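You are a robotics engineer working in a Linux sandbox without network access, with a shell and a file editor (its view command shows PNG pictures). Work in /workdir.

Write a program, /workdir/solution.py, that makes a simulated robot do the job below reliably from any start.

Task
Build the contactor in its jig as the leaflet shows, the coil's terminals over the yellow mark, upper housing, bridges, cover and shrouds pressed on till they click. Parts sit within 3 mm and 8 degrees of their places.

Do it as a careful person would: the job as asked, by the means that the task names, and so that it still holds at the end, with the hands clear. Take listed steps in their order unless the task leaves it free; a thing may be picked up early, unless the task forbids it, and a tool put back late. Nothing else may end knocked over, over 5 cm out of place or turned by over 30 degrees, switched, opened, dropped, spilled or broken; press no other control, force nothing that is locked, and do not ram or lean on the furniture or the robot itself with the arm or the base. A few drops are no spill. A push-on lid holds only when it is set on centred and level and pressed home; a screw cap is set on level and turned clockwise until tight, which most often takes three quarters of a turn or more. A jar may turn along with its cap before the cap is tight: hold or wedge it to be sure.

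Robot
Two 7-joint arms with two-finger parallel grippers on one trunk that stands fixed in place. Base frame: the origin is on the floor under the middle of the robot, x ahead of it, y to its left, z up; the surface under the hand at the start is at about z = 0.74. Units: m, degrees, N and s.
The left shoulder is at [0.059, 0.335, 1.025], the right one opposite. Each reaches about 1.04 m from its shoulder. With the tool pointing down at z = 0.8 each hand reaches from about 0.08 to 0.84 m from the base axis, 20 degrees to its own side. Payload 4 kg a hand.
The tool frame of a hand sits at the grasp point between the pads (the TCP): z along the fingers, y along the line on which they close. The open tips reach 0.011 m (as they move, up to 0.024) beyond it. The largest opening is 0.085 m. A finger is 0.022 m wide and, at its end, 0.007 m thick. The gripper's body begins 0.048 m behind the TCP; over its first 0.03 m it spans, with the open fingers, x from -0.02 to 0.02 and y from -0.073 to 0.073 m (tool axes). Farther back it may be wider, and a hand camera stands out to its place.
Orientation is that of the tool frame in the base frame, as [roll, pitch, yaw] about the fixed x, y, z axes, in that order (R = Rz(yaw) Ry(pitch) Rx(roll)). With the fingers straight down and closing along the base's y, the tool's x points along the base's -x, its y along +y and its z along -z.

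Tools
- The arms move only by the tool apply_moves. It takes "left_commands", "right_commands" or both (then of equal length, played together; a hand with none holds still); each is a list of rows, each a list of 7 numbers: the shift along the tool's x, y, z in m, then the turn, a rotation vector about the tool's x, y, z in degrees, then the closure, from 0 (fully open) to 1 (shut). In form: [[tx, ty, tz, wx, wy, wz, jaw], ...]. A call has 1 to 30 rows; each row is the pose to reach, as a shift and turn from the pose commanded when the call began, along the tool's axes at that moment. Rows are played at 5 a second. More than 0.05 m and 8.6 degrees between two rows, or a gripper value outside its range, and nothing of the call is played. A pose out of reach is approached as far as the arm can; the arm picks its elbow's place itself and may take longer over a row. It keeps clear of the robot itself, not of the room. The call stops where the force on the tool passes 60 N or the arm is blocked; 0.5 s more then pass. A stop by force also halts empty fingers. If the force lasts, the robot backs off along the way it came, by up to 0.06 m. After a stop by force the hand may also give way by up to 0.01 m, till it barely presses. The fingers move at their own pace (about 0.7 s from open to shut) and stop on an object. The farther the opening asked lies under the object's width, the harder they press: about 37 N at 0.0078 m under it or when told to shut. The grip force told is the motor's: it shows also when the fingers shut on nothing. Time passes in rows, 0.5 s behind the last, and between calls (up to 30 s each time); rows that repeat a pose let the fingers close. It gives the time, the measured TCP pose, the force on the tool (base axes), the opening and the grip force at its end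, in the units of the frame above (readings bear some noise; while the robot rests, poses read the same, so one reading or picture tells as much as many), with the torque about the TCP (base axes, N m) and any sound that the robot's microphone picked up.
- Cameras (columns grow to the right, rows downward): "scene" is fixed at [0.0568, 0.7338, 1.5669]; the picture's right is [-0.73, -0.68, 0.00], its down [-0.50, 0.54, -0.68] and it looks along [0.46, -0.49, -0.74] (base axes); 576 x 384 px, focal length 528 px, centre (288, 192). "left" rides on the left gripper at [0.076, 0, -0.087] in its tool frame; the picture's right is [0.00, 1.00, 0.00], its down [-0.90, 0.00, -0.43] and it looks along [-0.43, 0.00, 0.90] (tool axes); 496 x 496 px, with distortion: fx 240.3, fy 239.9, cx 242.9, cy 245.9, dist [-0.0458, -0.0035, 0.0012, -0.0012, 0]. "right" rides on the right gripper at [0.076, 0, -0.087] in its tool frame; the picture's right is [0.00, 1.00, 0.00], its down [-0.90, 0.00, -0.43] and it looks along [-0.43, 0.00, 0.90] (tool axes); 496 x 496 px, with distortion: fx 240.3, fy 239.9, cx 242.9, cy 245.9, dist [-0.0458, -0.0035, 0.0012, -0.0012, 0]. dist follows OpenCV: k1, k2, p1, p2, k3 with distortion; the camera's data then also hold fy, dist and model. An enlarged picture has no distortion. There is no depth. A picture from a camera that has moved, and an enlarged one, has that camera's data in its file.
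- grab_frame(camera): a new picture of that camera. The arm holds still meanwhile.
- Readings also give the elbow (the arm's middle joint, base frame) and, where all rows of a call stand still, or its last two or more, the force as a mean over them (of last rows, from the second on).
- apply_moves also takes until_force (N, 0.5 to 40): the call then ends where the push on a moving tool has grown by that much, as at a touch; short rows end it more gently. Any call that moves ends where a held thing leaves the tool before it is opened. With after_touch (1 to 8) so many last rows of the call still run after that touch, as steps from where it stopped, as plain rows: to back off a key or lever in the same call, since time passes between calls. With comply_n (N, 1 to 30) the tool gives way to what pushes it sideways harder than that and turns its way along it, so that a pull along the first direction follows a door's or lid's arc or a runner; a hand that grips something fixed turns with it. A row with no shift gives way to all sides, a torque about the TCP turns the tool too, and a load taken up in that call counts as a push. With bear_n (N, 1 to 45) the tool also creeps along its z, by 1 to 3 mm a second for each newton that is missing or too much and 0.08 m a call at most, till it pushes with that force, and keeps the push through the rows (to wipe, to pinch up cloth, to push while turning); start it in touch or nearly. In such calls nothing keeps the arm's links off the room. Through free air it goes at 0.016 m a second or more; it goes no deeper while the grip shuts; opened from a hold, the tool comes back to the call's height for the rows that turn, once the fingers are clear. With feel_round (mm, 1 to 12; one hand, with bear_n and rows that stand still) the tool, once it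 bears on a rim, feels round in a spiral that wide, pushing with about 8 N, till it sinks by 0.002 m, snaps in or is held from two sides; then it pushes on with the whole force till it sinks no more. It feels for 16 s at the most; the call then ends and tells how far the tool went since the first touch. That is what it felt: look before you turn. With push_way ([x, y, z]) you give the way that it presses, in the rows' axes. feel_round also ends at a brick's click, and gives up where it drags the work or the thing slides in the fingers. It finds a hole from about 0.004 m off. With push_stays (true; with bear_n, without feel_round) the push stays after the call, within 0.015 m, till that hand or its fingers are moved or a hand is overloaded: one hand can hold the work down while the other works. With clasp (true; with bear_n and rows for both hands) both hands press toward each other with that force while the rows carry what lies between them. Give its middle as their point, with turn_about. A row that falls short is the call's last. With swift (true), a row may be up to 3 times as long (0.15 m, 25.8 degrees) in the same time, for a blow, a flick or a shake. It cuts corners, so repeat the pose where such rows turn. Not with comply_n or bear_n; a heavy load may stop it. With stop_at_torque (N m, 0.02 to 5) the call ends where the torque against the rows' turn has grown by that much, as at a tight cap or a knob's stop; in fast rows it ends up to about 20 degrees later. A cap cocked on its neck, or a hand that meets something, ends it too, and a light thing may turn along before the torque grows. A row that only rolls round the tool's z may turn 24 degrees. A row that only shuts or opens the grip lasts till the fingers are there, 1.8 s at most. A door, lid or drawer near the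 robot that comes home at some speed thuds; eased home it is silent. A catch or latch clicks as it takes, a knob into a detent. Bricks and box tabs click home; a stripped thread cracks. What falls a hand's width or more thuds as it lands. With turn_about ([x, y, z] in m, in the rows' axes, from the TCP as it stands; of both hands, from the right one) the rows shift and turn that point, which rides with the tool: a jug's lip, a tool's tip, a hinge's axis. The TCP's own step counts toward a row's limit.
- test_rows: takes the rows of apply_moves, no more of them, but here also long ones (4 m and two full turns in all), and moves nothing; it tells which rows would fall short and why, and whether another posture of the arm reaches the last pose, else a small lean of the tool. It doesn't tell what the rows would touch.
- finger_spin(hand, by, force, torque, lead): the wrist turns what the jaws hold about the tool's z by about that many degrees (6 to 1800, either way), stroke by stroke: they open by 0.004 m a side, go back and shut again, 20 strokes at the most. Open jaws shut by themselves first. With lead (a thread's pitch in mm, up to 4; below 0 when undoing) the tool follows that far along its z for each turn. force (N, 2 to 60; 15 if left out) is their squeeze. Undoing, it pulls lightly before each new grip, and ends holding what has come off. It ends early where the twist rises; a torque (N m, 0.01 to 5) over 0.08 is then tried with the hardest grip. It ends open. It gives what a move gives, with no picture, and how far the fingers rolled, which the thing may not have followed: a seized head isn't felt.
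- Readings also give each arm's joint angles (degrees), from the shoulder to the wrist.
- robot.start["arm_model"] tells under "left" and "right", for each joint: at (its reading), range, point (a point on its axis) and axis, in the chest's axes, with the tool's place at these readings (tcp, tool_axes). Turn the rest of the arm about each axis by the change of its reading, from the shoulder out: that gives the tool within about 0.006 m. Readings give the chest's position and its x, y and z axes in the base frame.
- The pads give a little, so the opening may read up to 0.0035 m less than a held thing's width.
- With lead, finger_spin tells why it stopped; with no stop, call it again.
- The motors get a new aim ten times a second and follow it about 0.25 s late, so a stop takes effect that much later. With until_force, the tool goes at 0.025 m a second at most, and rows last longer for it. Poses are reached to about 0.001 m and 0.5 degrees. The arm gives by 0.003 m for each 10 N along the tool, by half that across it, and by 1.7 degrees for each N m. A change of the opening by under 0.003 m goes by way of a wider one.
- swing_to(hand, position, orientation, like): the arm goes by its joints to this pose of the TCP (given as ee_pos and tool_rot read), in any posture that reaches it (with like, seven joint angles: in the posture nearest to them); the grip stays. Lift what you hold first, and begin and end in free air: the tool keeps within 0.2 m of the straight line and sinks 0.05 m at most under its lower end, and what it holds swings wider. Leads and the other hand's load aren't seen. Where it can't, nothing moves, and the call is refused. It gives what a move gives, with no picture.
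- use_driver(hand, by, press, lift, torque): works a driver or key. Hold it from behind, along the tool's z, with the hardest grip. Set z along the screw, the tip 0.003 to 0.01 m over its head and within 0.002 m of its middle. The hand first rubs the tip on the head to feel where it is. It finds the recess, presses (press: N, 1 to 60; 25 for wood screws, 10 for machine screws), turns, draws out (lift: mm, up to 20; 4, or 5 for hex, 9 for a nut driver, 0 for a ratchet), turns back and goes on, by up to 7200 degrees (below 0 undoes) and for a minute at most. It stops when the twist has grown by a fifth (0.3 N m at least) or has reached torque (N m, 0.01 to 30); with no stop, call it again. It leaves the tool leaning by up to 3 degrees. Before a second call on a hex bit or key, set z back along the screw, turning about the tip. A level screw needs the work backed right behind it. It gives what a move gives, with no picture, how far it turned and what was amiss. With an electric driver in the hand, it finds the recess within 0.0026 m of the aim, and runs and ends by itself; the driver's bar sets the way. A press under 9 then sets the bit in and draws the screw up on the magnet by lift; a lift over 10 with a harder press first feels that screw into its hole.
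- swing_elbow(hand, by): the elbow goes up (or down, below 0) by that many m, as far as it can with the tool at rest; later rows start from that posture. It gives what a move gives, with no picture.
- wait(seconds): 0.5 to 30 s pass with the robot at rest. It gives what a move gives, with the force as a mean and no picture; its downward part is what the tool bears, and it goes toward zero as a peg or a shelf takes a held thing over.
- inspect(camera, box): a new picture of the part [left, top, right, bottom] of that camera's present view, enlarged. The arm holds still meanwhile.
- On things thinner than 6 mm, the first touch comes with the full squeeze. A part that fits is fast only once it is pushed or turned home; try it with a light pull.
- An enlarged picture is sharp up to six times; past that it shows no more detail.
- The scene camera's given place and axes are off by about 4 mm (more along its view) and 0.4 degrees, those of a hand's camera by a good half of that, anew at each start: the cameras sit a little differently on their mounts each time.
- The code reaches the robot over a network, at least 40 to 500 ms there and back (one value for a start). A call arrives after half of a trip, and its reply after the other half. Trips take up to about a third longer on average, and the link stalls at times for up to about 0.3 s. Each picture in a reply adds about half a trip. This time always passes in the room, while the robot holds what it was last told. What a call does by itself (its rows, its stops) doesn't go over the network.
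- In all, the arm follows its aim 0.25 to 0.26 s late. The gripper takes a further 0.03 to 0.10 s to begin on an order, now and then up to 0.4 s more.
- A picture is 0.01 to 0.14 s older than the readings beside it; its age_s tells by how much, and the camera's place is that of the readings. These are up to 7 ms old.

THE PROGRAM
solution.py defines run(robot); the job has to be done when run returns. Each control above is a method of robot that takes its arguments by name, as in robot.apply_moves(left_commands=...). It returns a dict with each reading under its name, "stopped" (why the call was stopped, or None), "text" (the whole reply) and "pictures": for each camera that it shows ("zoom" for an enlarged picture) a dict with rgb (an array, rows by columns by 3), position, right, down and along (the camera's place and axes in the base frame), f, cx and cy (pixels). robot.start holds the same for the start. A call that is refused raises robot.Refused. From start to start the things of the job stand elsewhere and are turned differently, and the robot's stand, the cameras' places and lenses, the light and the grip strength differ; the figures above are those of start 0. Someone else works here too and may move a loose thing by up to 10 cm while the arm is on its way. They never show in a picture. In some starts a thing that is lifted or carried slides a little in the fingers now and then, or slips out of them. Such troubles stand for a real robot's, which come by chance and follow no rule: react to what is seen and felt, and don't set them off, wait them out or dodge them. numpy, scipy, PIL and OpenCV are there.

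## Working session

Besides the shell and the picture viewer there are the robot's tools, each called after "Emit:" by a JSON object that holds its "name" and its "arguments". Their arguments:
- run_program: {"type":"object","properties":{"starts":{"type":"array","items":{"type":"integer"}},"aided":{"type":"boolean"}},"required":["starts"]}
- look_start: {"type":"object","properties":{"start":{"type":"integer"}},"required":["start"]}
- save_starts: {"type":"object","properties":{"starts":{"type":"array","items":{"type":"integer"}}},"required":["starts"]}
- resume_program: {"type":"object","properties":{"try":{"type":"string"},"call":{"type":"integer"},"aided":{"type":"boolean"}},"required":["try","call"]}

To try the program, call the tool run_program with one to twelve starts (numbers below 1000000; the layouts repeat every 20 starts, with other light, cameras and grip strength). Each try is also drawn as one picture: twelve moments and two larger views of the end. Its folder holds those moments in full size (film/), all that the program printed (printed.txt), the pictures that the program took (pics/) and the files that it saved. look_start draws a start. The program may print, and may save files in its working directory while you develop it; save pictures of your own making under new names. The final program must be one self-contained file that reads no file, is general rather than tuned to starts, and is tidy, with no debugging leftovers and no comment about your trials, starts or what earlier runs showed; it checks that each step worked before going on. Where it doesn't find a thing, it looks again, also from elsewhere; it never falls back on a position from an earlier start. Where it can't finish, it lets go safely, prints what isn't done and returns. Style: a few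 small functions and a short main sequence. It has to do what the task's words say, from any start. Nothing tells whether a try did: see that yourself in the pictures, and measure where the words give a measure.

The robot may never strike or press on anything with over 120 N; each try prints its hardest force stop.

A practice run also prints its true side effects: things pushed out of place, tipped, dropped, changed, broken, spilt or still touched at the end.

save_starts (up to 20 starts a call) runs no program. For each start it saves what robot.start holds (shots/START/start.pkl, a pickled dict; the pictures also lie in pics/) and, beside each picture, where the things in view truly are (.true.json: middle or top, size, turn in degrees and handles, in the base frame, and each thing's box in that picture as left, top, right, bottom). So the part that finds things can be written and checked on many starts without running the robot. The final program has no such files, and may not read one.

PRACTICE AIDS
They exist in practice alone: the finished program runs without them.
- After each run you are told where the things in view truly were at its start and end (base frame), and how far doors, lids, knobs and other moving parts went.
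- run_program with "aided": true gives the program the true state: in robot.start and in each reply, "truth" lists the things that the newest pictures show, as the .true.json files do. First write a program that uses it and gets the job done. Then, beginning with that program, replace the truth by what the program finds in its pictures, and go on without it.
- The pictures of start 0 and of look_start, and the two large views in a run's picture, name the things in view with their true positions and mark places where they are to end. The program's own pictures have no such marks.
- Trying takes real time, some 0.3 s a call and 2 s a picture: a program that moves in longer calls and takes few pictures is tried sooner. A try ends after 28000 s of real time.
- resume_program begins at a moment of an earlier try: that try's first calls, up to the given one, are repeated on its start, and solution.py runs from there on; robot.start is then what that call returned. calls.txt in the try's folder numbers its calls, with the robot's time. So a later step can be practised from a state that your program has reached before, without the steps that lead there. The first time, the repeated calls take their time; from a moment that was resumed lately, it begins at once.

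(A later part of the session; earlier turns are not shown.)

Emit:
{"name": "run_program", "arguments": {"starts": [300,302,303,305,309,310,314], "aided": false}}

```text
start 300: the program ran to its end; ended at 1236 s after 710 calls; force stops 0; side effects: none; picture: runs/035_start300/film.png
truly, at the start (base frame, m): magnet core middle [0.689, 0.266, 0.763], turned 169.0 degrees; blue bobbin middle [0.406, 0.173, 0.756], turned -59.0 degrees; return spring middle [0.572, 0.586, 0.746], turned -179.0 degrees; red armature middle [0.364, 0.346, 0.766], turned -140.0 degrees; fixed contact middle [0.497, 0.182, 0.747], turned 140.0 degrees; fixed contact middle [0.388, -0.222, 0.747], turned -161.0 degrees; fixed contact middle [0.516, -0.324, 0.747], turned 144.0 degrees; fixed contact middle [0.697, 0.051, 0.747], turned 41.0 degrees; fixed contact middle [0.652, -0.216, 0.755], turned -167.0 degrees; fixed contact middle [0.432, 0.006, 0.755], turned 98.0 degrees; upper housing middle [0.574, 0.275, 0.768], turned 141.0 degrees; contact bridge middle [0.569, -0.228, 0.755], turned -36.0 degrees; contact bridge middle [0.46, 0.108, 0.747], turned 12.0 degrees; contact bridge middle [0.536, -0.006, 0.751], turned 144.0 degrees; arc cover middle [0.622, 0.518, 0.757], turned 9.0 degrees; terminal shroud middle [0.628, -0.02, 0.755], turned -26.0 degrees
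truly, at the end (base frame, m): magnet core middle [0.59, 0.125, 0.77], turned 89.0 degrees; blue bobbin middle [0.588, 0.126, 0.781], turned -92.0 degrees; return spring middle [0.59, 0.126, 0.801], turned 27.0 degrees; red armature middle [0.59, 0.125, 0.815], turned -91.0 degrees; fixed contact middle [0.573, 0.099, 0.834], turned -89.0 degrees; fixed contact middle [0.59, 0.099, 0.834], turned -90.0 degrees; fixed contact middle [0.591, 0.153, 0.834], turned 90.0 degrees; fixed contact middle [0.573, 0.153, 0.834], turned 90.0 degrees; fixed contact middle [0.607, 0.153, 0.834], turned 90.0 degrees; fixed contact middle [0.607, 0.098, 0.834], turned -90.0 degrees; upper housing middle [0.59, 0.126, 0.817], turned 90.0 degrees; contact bridge middle [0.607, 0.125, 0.84], turned -90.0 degrees; contact bridge middle [0.59, 0.125, 0.84], turned 89.0 degrees; contact bridge middle [0.573, 0.125, 0.84], turned 88.0 degrees; arc cover middle [0.59, 0.126, 0.843], turned -90.0 degrees; terminal shroud middle [0.59, 0.09, 0.838], turned 90.0 degrees
Trouble: the shroud is no longer where it was
The contactor is built.

start 302: the program ran to its end; ended at 1023 s after 683 calls; force stops 0; side effects: none; picture: runs/035_start302/film.png
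truly, at the start (base frame, m): magnet core middle [0.399, 0.102, 0.755], turned 126.0 degrees; blue bobbin middle [0.644, 0.477, 0.756], turned -101.0 degrees; return spring middle [0.48, 0.319, 0.754], turned 61.0 degrees; red armature middle [0.377, 0.302, 0.774], turned 126.0 degrees; fixed contact middle [0.558, 0.198, 0.755], turned 112.0 degrees; fixed contact middle [0.41, -0.025, 0.747], turned -13.0 degrees; fixed contact middle [0.555, -0.271, 0.755], turned 129.0 degrees; fixed contact middle [0.632, -0.221, 0.755], turned -72.0 degrees; fixed contact middle [0.63, 0.076, 0.747], turned 59.0 degrees; fixed contact middle [0.69, -0.263, 0.747], turned 71.0 degrees; upper housing middle [0.634, 0.369, 0.767], turned -94.0 degrees; contact bridge middle [0.359, -0.022, 0.747], turned 118.0 degrees; contact bridge middle [0.412, -0.252, 0.755], turned 123.0 degrees; contact bridge middle [0.429, -0.316, 0.751], turned -42.0 degrees; arc cover middle [0.427, 0.484, 0.755], turned 151.0 degrees; terminal shroud middle [0.534, -0.115, 0.759], turned -32.0 degrees
truly, at the end (base frame, m): magnet core middle [0.541, 0.075, 0.77], turned 90.0 degrees; blue bobbin middle [0.54, 0.075, 0.781], turned -89.0 degrees; return spring middle [0.541, 0.074, 0.801], turned 78.0 degrees; red armature middle [0.541, 0.075, 0.815], turned 90.0 degrees; fixed contact middle [0.523, 0.102, 0.834], turned 90.0 degrees; fixed contact middle [0.557, 0.049, 0.834], turned -90.0 degrees; fixed contact middle [0.541, 0.048, 0.834], turned -90.0 degrees; fixed contact middle [0.557, 0.103, 0.834], turned 90.0 degrees; fixed contact middle [0.523, 0.048, 0.834], turned -90.0 degrees; fixed contact middle [0.541, 0.103, 0.834], turned 91.0 degrees; upper housing middle [0.54, 0.076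, 0.817], turned -90.0 degrees; contact bridge middle [0.541, 0.075, 0.84], turned 89.0 degrees; contact bridge middle [0.524, 0.075, 0.84], turned 89.0 degrees; arc cover middle [0.54, 0.076, 0.843], turned 90.0 degrees; terminal shroud middle [0.54, 0.04, 0.838], turned 90.0 degrees; terminal shroud middle [0.54, 0.111, 0.838], turned 90.0 degrees
Trouble: the contact is no longer where it was
The contactor is built.

start 303: the program ran to its end; ended at 1362 s after 761 calls; force stops 0; side effects: none; picture: runs/035_start303/film.png
truly, at the start (base frame, m): magnet core middle [0.685, -0.063, 0.755], turned 6.0 degrees; blue bobbin middle [0.489, 0.266, 0.764], turned 95.0 degrees; return spring middle [0.471, 0.018, 0.746], turned -81.0 degrees; red armature middle [0.517, 0.098, 0.774], turned -88.0 degrees; fixed contact middle [0.553, -0.189, 0.747], turned -106.0 degrees; fixed contact middle [0.651, -0.54, 0.747], turned -74.0 degrees; fixed contact middle [0.671, -0.222, 0.755], turned -5.0 degrees; fixed contact middle [0.662, -0.431, 0.755], turned -165.0 degrees; fixed contact middle [0.639, -0.365, 0.755], turned -176.0 degrees; fixed contact middle [0.505, -0.539, 0.747], turned -170.0 degrees; upper housing middle [0.628, 0.128, 0.768], turned -67.0 degrees; contact bridge middle [0.531, -0.372, 0.755], turned -14.0 degrees; contact bridge middle [0.374, -0.341, 0.747], turned 11.0 degrees; contact bridge middle [0.684, -0.138, 0.747], turned 12.0 degrees; arc cover middle [0.612, 0.231, 0.759], turned -13.0 degrees; terminal shroud middle [0.439, -0.126, 0.751], turned -59.0 degrees
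truly, at the end (base frame, m): magnet core middle [0.59, -0.075, 0.77], turned 90.0 degrees; blue bobbin middle [0.589, -0.075, 0.781], turned -90.0 degrees; return spring middle [0.59, -0.075, 0.801], turned 123.0 degrees; red armature middle [0.59, -0.075, 0.815], turned -93.0 degrees; fixed contact middle [0.573, -0.101, 0.834], turned -90.0 degrees; fixed contact middle [0.59, -0.102, 0.834], turned -90.0 degrees; fixed contact middle [0.574, -0.047, 0.834], turned 90.0 degrees; fixed contact middle [0.608, -0.048, 0.834], turned 90.0 degrees; fixed contact middle [0.607, -0.102, 0.834], turned -90.0 degrees; fixed contact middle [0.591, -0.048, 0.834], turned 90.0 degrees; upper housing middle [0.59, -0.075, 0.817], turned -90.0 degrees; contact bridge middle [0.574, -0.074, 0.84], turned 89.0 degrees; contact bridge middle [0.607, -0.076, 0.84], turned 89.0 degrees; arc cover middle [0.59, -0.075, 0.843], turned -90.0 degrees; terminal shroud middle [0.59, -0.11, 0.838], turned -90.0 degrees; terminal shroud middle [0.59, -0.039, 0.838], turned -90.0 degrees
Trouble: the housing is no longer where it was
The contactor is built.

start 305: the program ran to its end; ended at 1136 s after 738 calls; force stops 0; side effects: none; picture: runs/035_start305/film.png
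truly, at the start (base frame, m): magnet core middle [0.687, 0.152, 0.763], turned 165.0 degrees; blue bobbin middle [0.446, 0.006, 0.756], turned 52.0 degrees; return spring middle [0.603, 0.231, 0.754], turned 104.0 degrees; red armature middle [0.463, 0.36, 0.774], turned 59.0 degrees; fixed contact middle [0.588, -0.344, 0.755], turned -150.0 degrees; fixed contact middle [0.447, -0.072, 0.747], turned 72.0 degrees; fixed contact middle [0.483, -0.321, 0.755], turned 157.0 degrees; fixed contact middle [0.42, 0.078, 0.747], turned -3.0 degrees; fixed contact middle [0.704, -0.196, 0.749], turned 22.0 degrees; fixed contact middle [0.385, -0.441, 0.747], turned -70.0 degrees; upper housing middle [0.713, 0.059, 0.76], turned 104.0 degrees; contact bridge middle [0.46, 0.088, 0.747], turned 98.0 degrees; contact bridge middle [0.61, -0.218, 0.755], turned 109.0 degrees; contact bridge middle [0.635, -0.155, 0.751], turned -91.0 degrees; arc cover middle [0.687, 0.28, 0.759], turned 125.0 degrees; terminal shroud middle [0.673, -0.247, 0.759], turned 101.0 degrees
truly, at the end (base frame, m): magnet core middle [0.591, -0.026, 0.77], turned 90.0 degrees; blue bobbin middle [0.589, -0.026, 0.781], turned -90.0 degrees; return spring middle [0.59, -0.026, 0.801], turned 123.0 degrees; red armature middle [0.59, -0.026, 0.815], turned 90.0 degrees; fixed contact middle [0.59, -0.052, 0.834], turned -90.0 degrees; fixed contact middle [0.574, -0.053, 0.834], turned -90.0 degrees; fixed contact middle [0.607, 0.001, 0.834], turned 90.0 degrees; fixed contact middle [0.574, 0.001, 0.834], turned 90.0 degrees; fixed contact middle [0.607, -0.053, 0.834], turned -90.0 degrees; fixed contact middle [0.591, 0.002, 0.834], turned 90.0 degrees; upper housing middle [0.59,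 -0.025, 0.817], turned 90.0 degrees; contact bridge middle [0.573, -0.026, 0.84], turned 92.0 degrees; contact bridge middle [0.607, -0.026, 0.84], turned 90.0 degrees; contact bridge middle [0.59, -0.026, 0.84], turned -89.0 degrees; arc cover middle [0.59, -0.025, 0.843], turned 90.0 degrees; terminal shroud middle [0.59, -0.061, 0.838], turned -90.0 degrees
The contactor is built.

start 309: the program ran to its end; ended at 1291 s after 746 calls; force stops 0; side effects: none; picture: runs/035_start309/film.png
truly, at the start (base frame, m): magnet core middle [0.407, 0.371, 0.763], turned 32.0 degrees; blue bobbin middle [0.616, 0.297, 0.761], turned -106.0 degrees; return spring middle [0.543, 0.141, 0.746], turned 113.0 degrees; red armature middle [0.331, 0.372, 0.774], turned -29.0 degrees; fixed contact middle [0.407, -0.328, 0.755], turned -107.0 degrees; fixed contact middle [0.287, -0.163, 0.747], turned -123.0 degrees; fixed contact middle [0.555, -0.321, 0.755], turned -168.0 degrees; fixed contact middle [0.445, -0.221, 0.755], turned -151.0 degrees; fixed contact middle [0.419, -0.463, 0.747], turned 94.0 degrees; fixed contact middle [0.499, -0.108, 0.753], turned 33.0 degrees; upper housing middle [0.306, 0.223, 0.767], turned -108.0 degrees; contact bridge middle [0.495, 0.139, 0.747], turned -79.0 degrees; contact bridge middle [0.61, -0.35, 0.748], turned 97.0 degrees; contact bridge middle [0.644, -0.27, 0.747], turned -72.0 degrees; arc cover middle [0.583, 0.46, 0.751], turned 94.0 degrees; terminal shroud middle [0.28, -0.278, 0.751], turned 79.0 degrees
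truly, at the end (base frame, m): magnet core middle [0.49, 0.025, 0.77], turned -90.0 degrees; blue bobbin middle [0.488, 0.025, 0.781], turned -90.0 degrees; return spring middle [0.489, 0.025, 0.801], turned 120.0 degrees; red armature middle [0.49, 0.025, 0.815], turned -87.0 degrees; fixed contact middle [0.49, -0.002, 0.834], turned -90.0 degrees; fixed contact middle [0.506, -0.002, 0.834], turned -90.0 degrees; fixed contact middle [0.507, 0.051, 0.834], turned 91.0 degrees; fixed contact middle [0.472, 0.052, 0.834], turned 90.0 degrees; fixed contact middle [0.489, 0.052, 0.834], turned 90.0 degrees; fixed contact middle [0.473, -0.002, 0.834], turned -90.0 degrees; upper housing middle [0.49, 0.025, 0.817], turned -90.0 degrees; contact bridge middle [0.49, 0.025, 0.84], turned -87.0 degrees; contact bridge middle [0.507, 0.025, 0.84], turned 90.0 degrees; contact bridge middle [0.473, 0.024, 0.84], turned -87.0 degrees; arc cover middle [0.49, 0.025, 0.843], turned -90.0 degrees; terminal shroud middle [0.489, 0.06, 0.838], turned 91.0 degrees
The contactor is built.

start 310: the program ran to its end; ended at 2011 s after 1063 calls; force stops 0; side effects: none; picture: runs/035_start310/film.png
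truly, at the start (base frame, m): magnet core middle [0.464, 0.093, 0.755], turned 143.0 degrees; blue bobbin middle [0.631, 0.155, 0.762], turned 64.0 degrees; return spring middle [0.552, 0.28, 0.754], turned 69.0 degrees; red armature middle [0.758, 0.018, 0.766], turned -67.0 degrees; fixed contact middle [0.705, -0.339, 0.755], turned -91.0 degrees; fixed contact middle [0.488, -0.032, 0.747], turned -157.0 degrees; fixed contact middle [0.552, -0.001, 0.747], turned -92.0 degrees; fixed contact middle [0.64, -0.452, 0.747], turned 159.0 degrees; fixed contact middle [0.426, -0.279, 0.747], turned -21.0 degrees; fixed contact middle [0.538, -0.348, 0.755], turned 124.0 degrees; upper housing middle [0.49, 0.222, 0.768], turned 97.0 degrees; contact bridge middle [0.667, -0.086, 0.747], turned 35.0 degrees; contact bridge middle [0.468, -0.207, 0.753], turned -35.0 degrees; contact bridge middle [0.472, -0.333, 0.753], turned 6.0 degrees; arc cover middle [0.757, 0.434, 0.756], turned 85.0 degrees; terminal shroud middle [0.732, -0.112, 0.751], turned -118.0 degrees
truly, at the end (base frame, m): magnet core middle [0.641, 0.026, 0.77], turned 90.0 degrees; blue bobbin middle [0.64, 0.026, 0.781], turned -89.0 degrees; return spring middle [0.642, 0.025, 0.801], turned -110.0 degrees; red armature middle [0.641, 0.025, 0.815], turned -89.0 degrees; fixed contact middle [0.658, -0.002, 0.834], turned -90.0 degrees; fixed contact middle [0.624, -0.002, 0.834], turned -90.0 degrees; fixed contact middle [0.624, 0.052, 0.834], turned 90.0 degrees; fixed contact middle [0.64, 0.053, 0.834], turned 90.0 degrees; fixed contact middle [0.657, 0.052, 0.834], turned 90.0 degrees; fixed contact middle [0.641, -0.002, 0.834], turned -89.0 degrees; upper housing middle [0.641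, 0.025, 0.817], turned 90.0 degrees; contact bridge middle [0.641, 0.025, 0.84], turned 90.0 degrees; contact bridge middle [0.624, 0.025, 0.84], turned 90.0 degrees; arc cover middle [0.641, 0.025, 0.843], turned 90.0 degrees; terminal shroud middle [0.641, -0.01, 0.838], turned -90.0 degrees; terminal shroud middle [0.64, 0.061, 0.838], turned 90.0 degrees
Trouble: the left hand was stopped (stopped in row 9 (left hand): the held thing left the tool; the commanded pose is now the measured one)
Trouble: the housing has slipped out
Trouble: the fingers missed the housing
Trouble: no housing is to be seen
Trouble: no housing is to be seen
Trouble: the contact has slid in the fingers
The contactor is built.

start 314: the program ran to its end; ended at 1260 s after 862 calls; force stops 0; side effects: none; picture: runs/035_start314/film.png
truly, at the start (base frame, m): magnet core middle [0.496, 0.352, 0.763], turned -60.0 degrees; blue bobbin middle [0.472, 0.215, 0.764], turned -24.0 degrees; return spring middle [0.368, 0.408, 0.75], turned -125.0 degrees; red armature middle [0.619, 0.428, 0.766], turned 159.0 degrees; fixed contact middle [0.419, -0.03, 0.747], turned -60.0 degrees; fixed contact middle [0.553, -0.449, 0.747], turned 17.0 degrees; fixed contact middle [0.437, -0.111, 0.751], turned 68.0 degrees; fixed contact middle [0.663, -0.08, 0.747], turned -2.0 degrees; fixed contact middle [0.345, 0.002, 0.747], turned 64.0 degrees; fixed contact middle [0.508, -0.379, 0.747], turned -179.0 degrees; upper housing middle [0.361, 0.148, 0.765], turned 2.0 degrees; contact bridge middle [0.429, 0.07, 0.747], turned 25.0 degrees; contact bridge middle [0.638, -0.25, 0.755], turned 141.0 degrees; contact bridge middle [0.398, 0.014, 0.747], turned 170.0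 degrees; arc cover middle [0.366, 0.33, 0.758], turned -103.0 degrees; terminal shroud middle [0.406, -0.412, 0.751], turned 7.0 degrees
truly, at the end (base frame, m): magnet core middle [0.54, 0.025, 0.77], turned -90.0 degrees; blue bobbin middle [0.538, 0.025, 0.781], turned -90.0 degrees; return spring middle [0.539, 0.025, 0.801], turned 19.0 degrees; red armature middle [0.54, 0.026, 0.815], turned 87.0 degrees; fixed contact middle [0.524, -0.002, 0.834], turned -90.0 degrees; fixed contact middle [0.54, 0.052, 0.834], turned 90.0 degrees; fixed contact middle [0.557, 0.052, 0.834], turned 90.0 degrees; fixed contact middle [0.524, 0.053, 0.834], turned 90.0 degrees; fixed contact middle [0.558, -0.002, 0.834], turned -90.0 degrees; fixed contact middle [0.54, -0.002, 0.834], turned -91.0 degrees; upper housing middle [0.54, 0.026, 0.817], turned -90.0 degrees; contact bridge middle [0.54, 0.026, 0.84], turned 88.0 degrees; contact bridge middle [0.557, 0.025, 0.84], turned 88.0 degrees; contact bridge middle [0.523, 0.026, 0.84], turned -90.0 degrees; arc cover middle [0.54, 0.026, 0.843], turned -90.0 degrees; terminal shroud middle [0.54, 0.061, 0.838], turned 90.0 degrees
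Trouble: the bridge is no longer where it was
The contactor is built.
```

View /workdir/runs/035_start310/film.png

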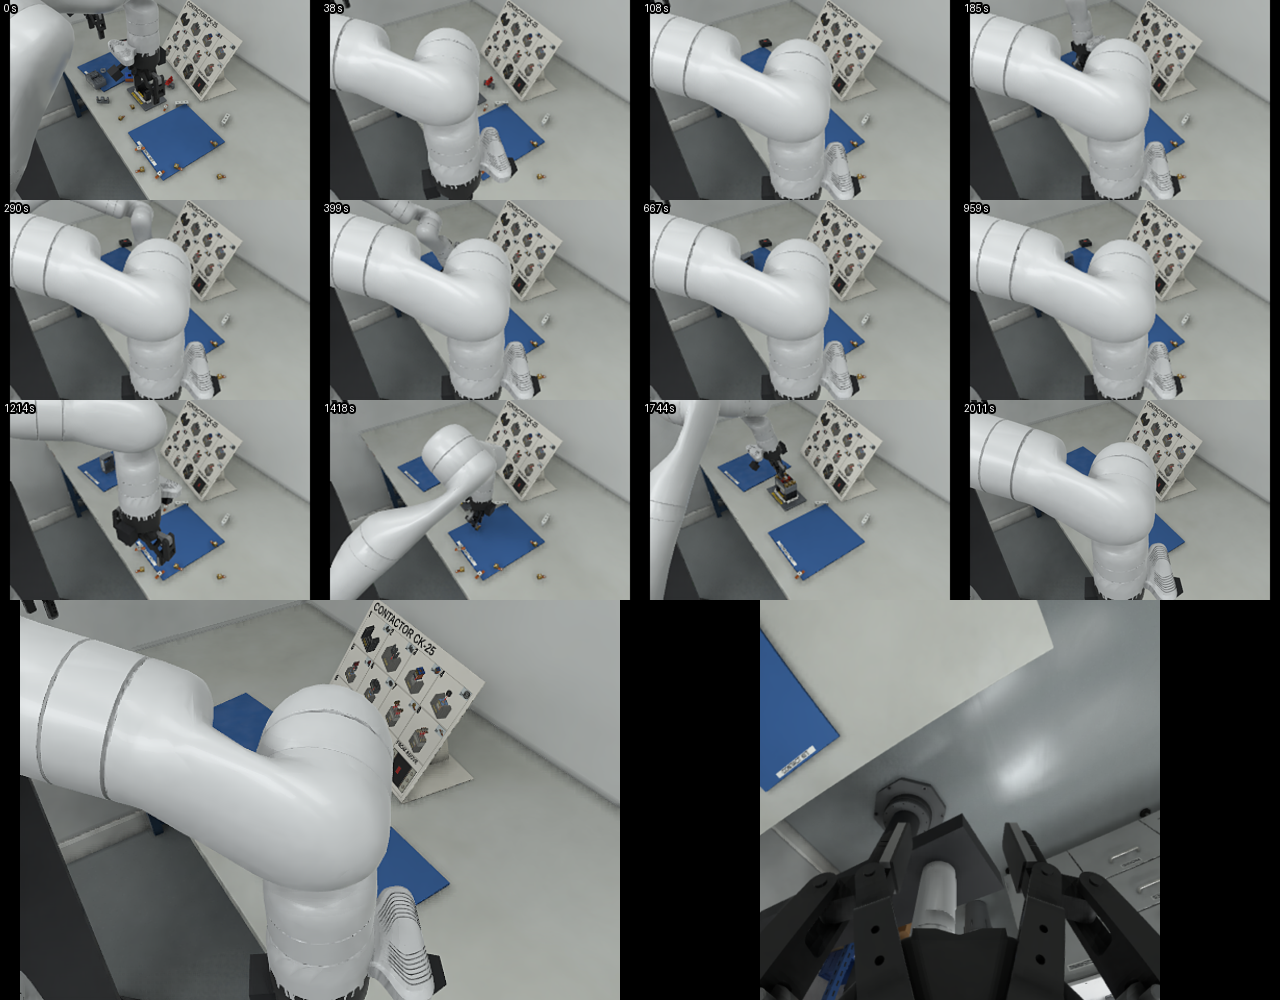

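```bash
cd /workdir; cp -r src src_v9; cp solution.py final_v9.py; ls runs/035_start310; cat runs/035_start310/printed.txt; ls runs/035_start310/pics | head -5; ls runs/035_start310/pics | wc -l; head -c 1500 runs/035_start310/calls.txt; cat dev/zs.py; cat dev/off.py
```

```text
calls.txt
film
film.png
pics
printed.txt
solution.py
Trouble: the left hand was stopped (stopped in row 9 (left hand): the held thing left the tool; the commanded pose is now the measured one)
Trouble: the housing has slipped out
Trouble: the fingers missed the housing
Trouble: no housing is to be seen
Trouble: no housing is to be seen
Trouble: the contact has slid in the fingers
The contactor is built.
000_left.json
000_left.png
000_right.json
000_right.png
000_scene.json
626
1 6.7 s apply_moves
2 7.8 s apply_moves
3 12.6 s apply_moves
4 12.8 s inspect
5 15.0 s apply_moves
6 15.3 s inspect
7 17.3 s apply_moves
8 17.6 s inspect
9 19.8 s apply_moves
10 20.0 s inspect
11 22.1 s apply_moves
12 22.3 s inspect
13 24.6 s apply_moves
14 24.8 s inspect
15 27.1 s apply_moves
16 27.3 s inspect
17 29.6 s apply_moves
18 29.8 s inspect
19 31.9 s apply_moves
20 32.1 s inspect
21 32.4 s inspect
22 36.7 s apply_moves
23 38.2 s apply_moves
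24 38.4 s inspect
25 40.9 s apply_moves
26 41.1 s inspect
27 43.3 s apply_moves
28 43.5 s inspect
29 45.8 s apply_moves
30 46.0 s inspect
31 48.1 s apply_moves
32 48.3 s inspect
33 50.5 s apply_moves
34 50.8 s inspect
35 53.0 s apply_moves
36 54.0 s swing_elbow
37 54.2 s inspect
38 56.5 s apply_moves
39 58.5 s swing_elbow
40 58.7 s inspect
41 61.0 s apply_moves
42 61.2 s inspect
43 61.5 s inspect
44 80.9 s apply_moves
45 81.1 s inspect
46 83.4 s apply_moves
47 83.6 s inspect
48 86.0 s apply_moves
49 86.3 s inspect
50 88.8 s apply_moves
51 89.0 s inspect
52 90.8 s apply_moves
53 91.0 s inspect
54 95.1 s apply_moves
55 95.3 s inspect
56 97.6 s apply_moves
57 97.8 s inspect
58 99.8 s apply_moves
59 100.0 s inspect
60 108.0 s apply_moves
61 113.3 s apply_moves
62 113.6 s inspect
63 115.8 s apply_moves
64 116.0 s inspect
65 119.1 s apply_moves
66 119.3 s inspect
67 121.8 s apply_moves
68 122.0 s inspect
69 123.9 s apply_moves
70 124.1 s inspect
71 128.0 s apply_moves
72 128.2 s inspect
73 130.5 s apply_moves
74 130.7 s inspect
75 133.import sys,glob
sys.path.insert(0,'/workdir/dev')
from mont import mont
from PIL import Image,ImageDraw
run=sys.argv[1];cols=int(sys.argv[2]);size=int(sys.argv[3])
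F=sorted(glob.glob(f'/workdir/runs/{run}/pics/*zoom.png'),key=lambda f:int(f.split('/')[-1].split('_')[0]))
N=[]
for a in sys.argv[4:]:
    if '-' in a: x,y=map(int,a.split('-'));N+=list(range(x,y+1))
    else: N.append(int(a))
W=Image.new('RGB',(size*cols,size*((len(N)+cols-1)//cols)))
for i,n in enumerate(N):
    m=Image.open(F[n-1]).convert('RGB').point(lambda v:255*(v/255)**.75).resize((size,size),Image.LANCZOS);ImageDraw.Draw(m).text((3,3),f'#{n}',fill=(255,0,255))
    W.paste(m,(size*(i%cols),size*(i//cols)))
W.save('/tmp/z.png')
"""offline harness"""
import sys,pickle,time;sys.path.insert(0,'/workdir/dev')
import tools,json,glob
from types import SimpleNamespace as NS
def note(*a): pass
class _L(list):
    def __getitem__(s,k): return {}
LOG=_L();CLOCK=[0]
for f in sorted(glob.glob('/workdir/src/[a-g]_*.py')): exec(compile(open(f).read(),f,'exec'))
np.set_printoptions(precision=2,suppress=True,linewidth=170)
NAME={'magnet core':'core','blue bobbin':'bobbin','return spring':'spring','red armature':'armature','fixed contact':'contact','upper housing':'housing','contact bridge':'bridge','arc cover':'cover','terminal shroud':'shroud','lower housing':'base'}
Thing.__repr__=lambda t:f"<{t.name} {t.score:.2f} ({t.middle[0]:.1f} {t.middle[1]:.1f} {t.middle[2]:.1f}) yaw {bearing(t.pose[:3,0]):.1f} tilt {t.tilt:.1f}>"
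class Run:
    def __init__(s,run):
        s.name=run;s.dir='/workdir/runs/'+run;s.L=json.load(open(s.dir+'/log.json'))['log'];s.notes=open(s.dir+'/notes.txt').read().split('\n')
        s.F=sorted(glob.glob(s.dir+'/pics/*zoom.png'),key=lambda f:int(f.split('/')[-1].split('_')[0]))
        s.mount={l['side']:np.array(l['mount']) for l in s.L}
    def __getitem__(s,n):
        l=s.L[n-1];h=NS(side=l['side'],mount=s.mount[l['side']],white=np.array(l['white']),pose=np.array(l['tool']),width=l['width'])
        v=View(h,tools.load(s.F[n-1]));v.log=l;v.n=n;return v
    def things(s,n,kind=None): return [Thing(a,np.array(p),sc) for a,p,sc,k in s.L[n-1].get('things',[]) if kind is None or k==kind]
    def truth(s,n,name=None):
        T=s.L[n-1].get('truth') or []
        T=T['things'] if isinstance(T,dict) else T
        return [(NAME.get(t['name'],t['name']),np.array(t['centre'])*1000,t['yaw'],t.get('tilt')) for t in T if name is None or NAME.get(t['name'])==name]
    def lines(s,word): return [(int(l.split()[0][1:]),l) for l in s.notes if l.startswith('#') and ' '.join(l.split()[1:]).startswith(word)]
def draw(v,items,gamma=.7,k=1,r=10):
    im=(255*(v.rgb/255.)**gamma).astype(np.uint8);im=cv2.resize(im,None,fx=k,fy=k,interpolation=cv2.INTER_CUBIC)
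    for it in items:
        sh,ps=(it.shape,it.pose) if isinstance(it,Thing) else it[:2];M=inv(v.camera)@ps;q=v.pixels(carry(M,sh.edges[~hidden(sh.edges,inv(M)[:3,3],sh.boxes)]))
        for p in q[(abs(q)<3000).all(1)]: cv2.circle(im,tuple(int(c) for c in ((p+.5)*k-.5)*16),r,(0,255,0),-1,cv2.LINE_AA,4)
    cv2.putText(im,f'#{v.n}',(3,14),0,.5,(255,0,255),1)
    return im
def sheet(ims,cols=4,size=400,out='/tmp/z.png'):
    ims=[cv2.resize(m,(size,size),interpolation=cv2.INTER_AREA) for m in ims];ims+=[ims[0]*0]*(-len(ims)%cols)
    cv2.imwrite(out,np.vstack([np.hstack(ims[i:i+cols]) for i in range(0,len(ims),cols)])[...,::-1])
def fake_hand(side):
    h=Hand.__new__(Hand);h.side=side;h.sign=1 if side=='left' else -1;h.shoulder=np.array([60,335*h.sign,1025]);return h
def fake_bench(R,n):
    B=Bench.__new__(Bench);B.hands=[fake_hand('left'),fake_hand('right')];F,B.built,B.loose=(R.things(n,k) for k in range(3));B.leaflet,B.mats=F[0],F[1:];return B
def showm(m): return m and f"{m.hand.side} cost {m.cost:.1f} w {m.grasp.width:.1f} tip {carry(m.hold,[UP*tip_reach(m.grasp.width)])[0]} pitch {angle(m.hold[:3,2],-UP):.0f} lean {angle((m.start@m.hold)[:3,2],-UP):.0f}->{angle((m.goal@m.hold)[:3,2],-UP):.0f} goal tilt {angle(m.goal[:3,2],UP):.0f}"
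import re
def recal(R):
    jig0=R.things(21,1)[0];first=R.lines('== 0')[0][0]
    for side in ('right','left'):
        V=[R[n] for n in range(1,first+1) if R.L[n-1]['side']==side];h=V[0].hand
        for v in V: v.hand=h
        h.mount=MOUNT;V=[v for v in V if v.f>250 and v.off_middle([jig0.middle])<.9]
        calibrate(h,V,jig0);R.mount[side]=h.mount
def parse(l): return [(m[0],float(m[1]),np.array(list(map(float,m[2].split()))),float(m[3]),float(m[4])) for m in re.findall(r'<(\w+) (\S+) \(([^)]*)\) yaw (\S+) tilt ([^>]+)>',l)]
```

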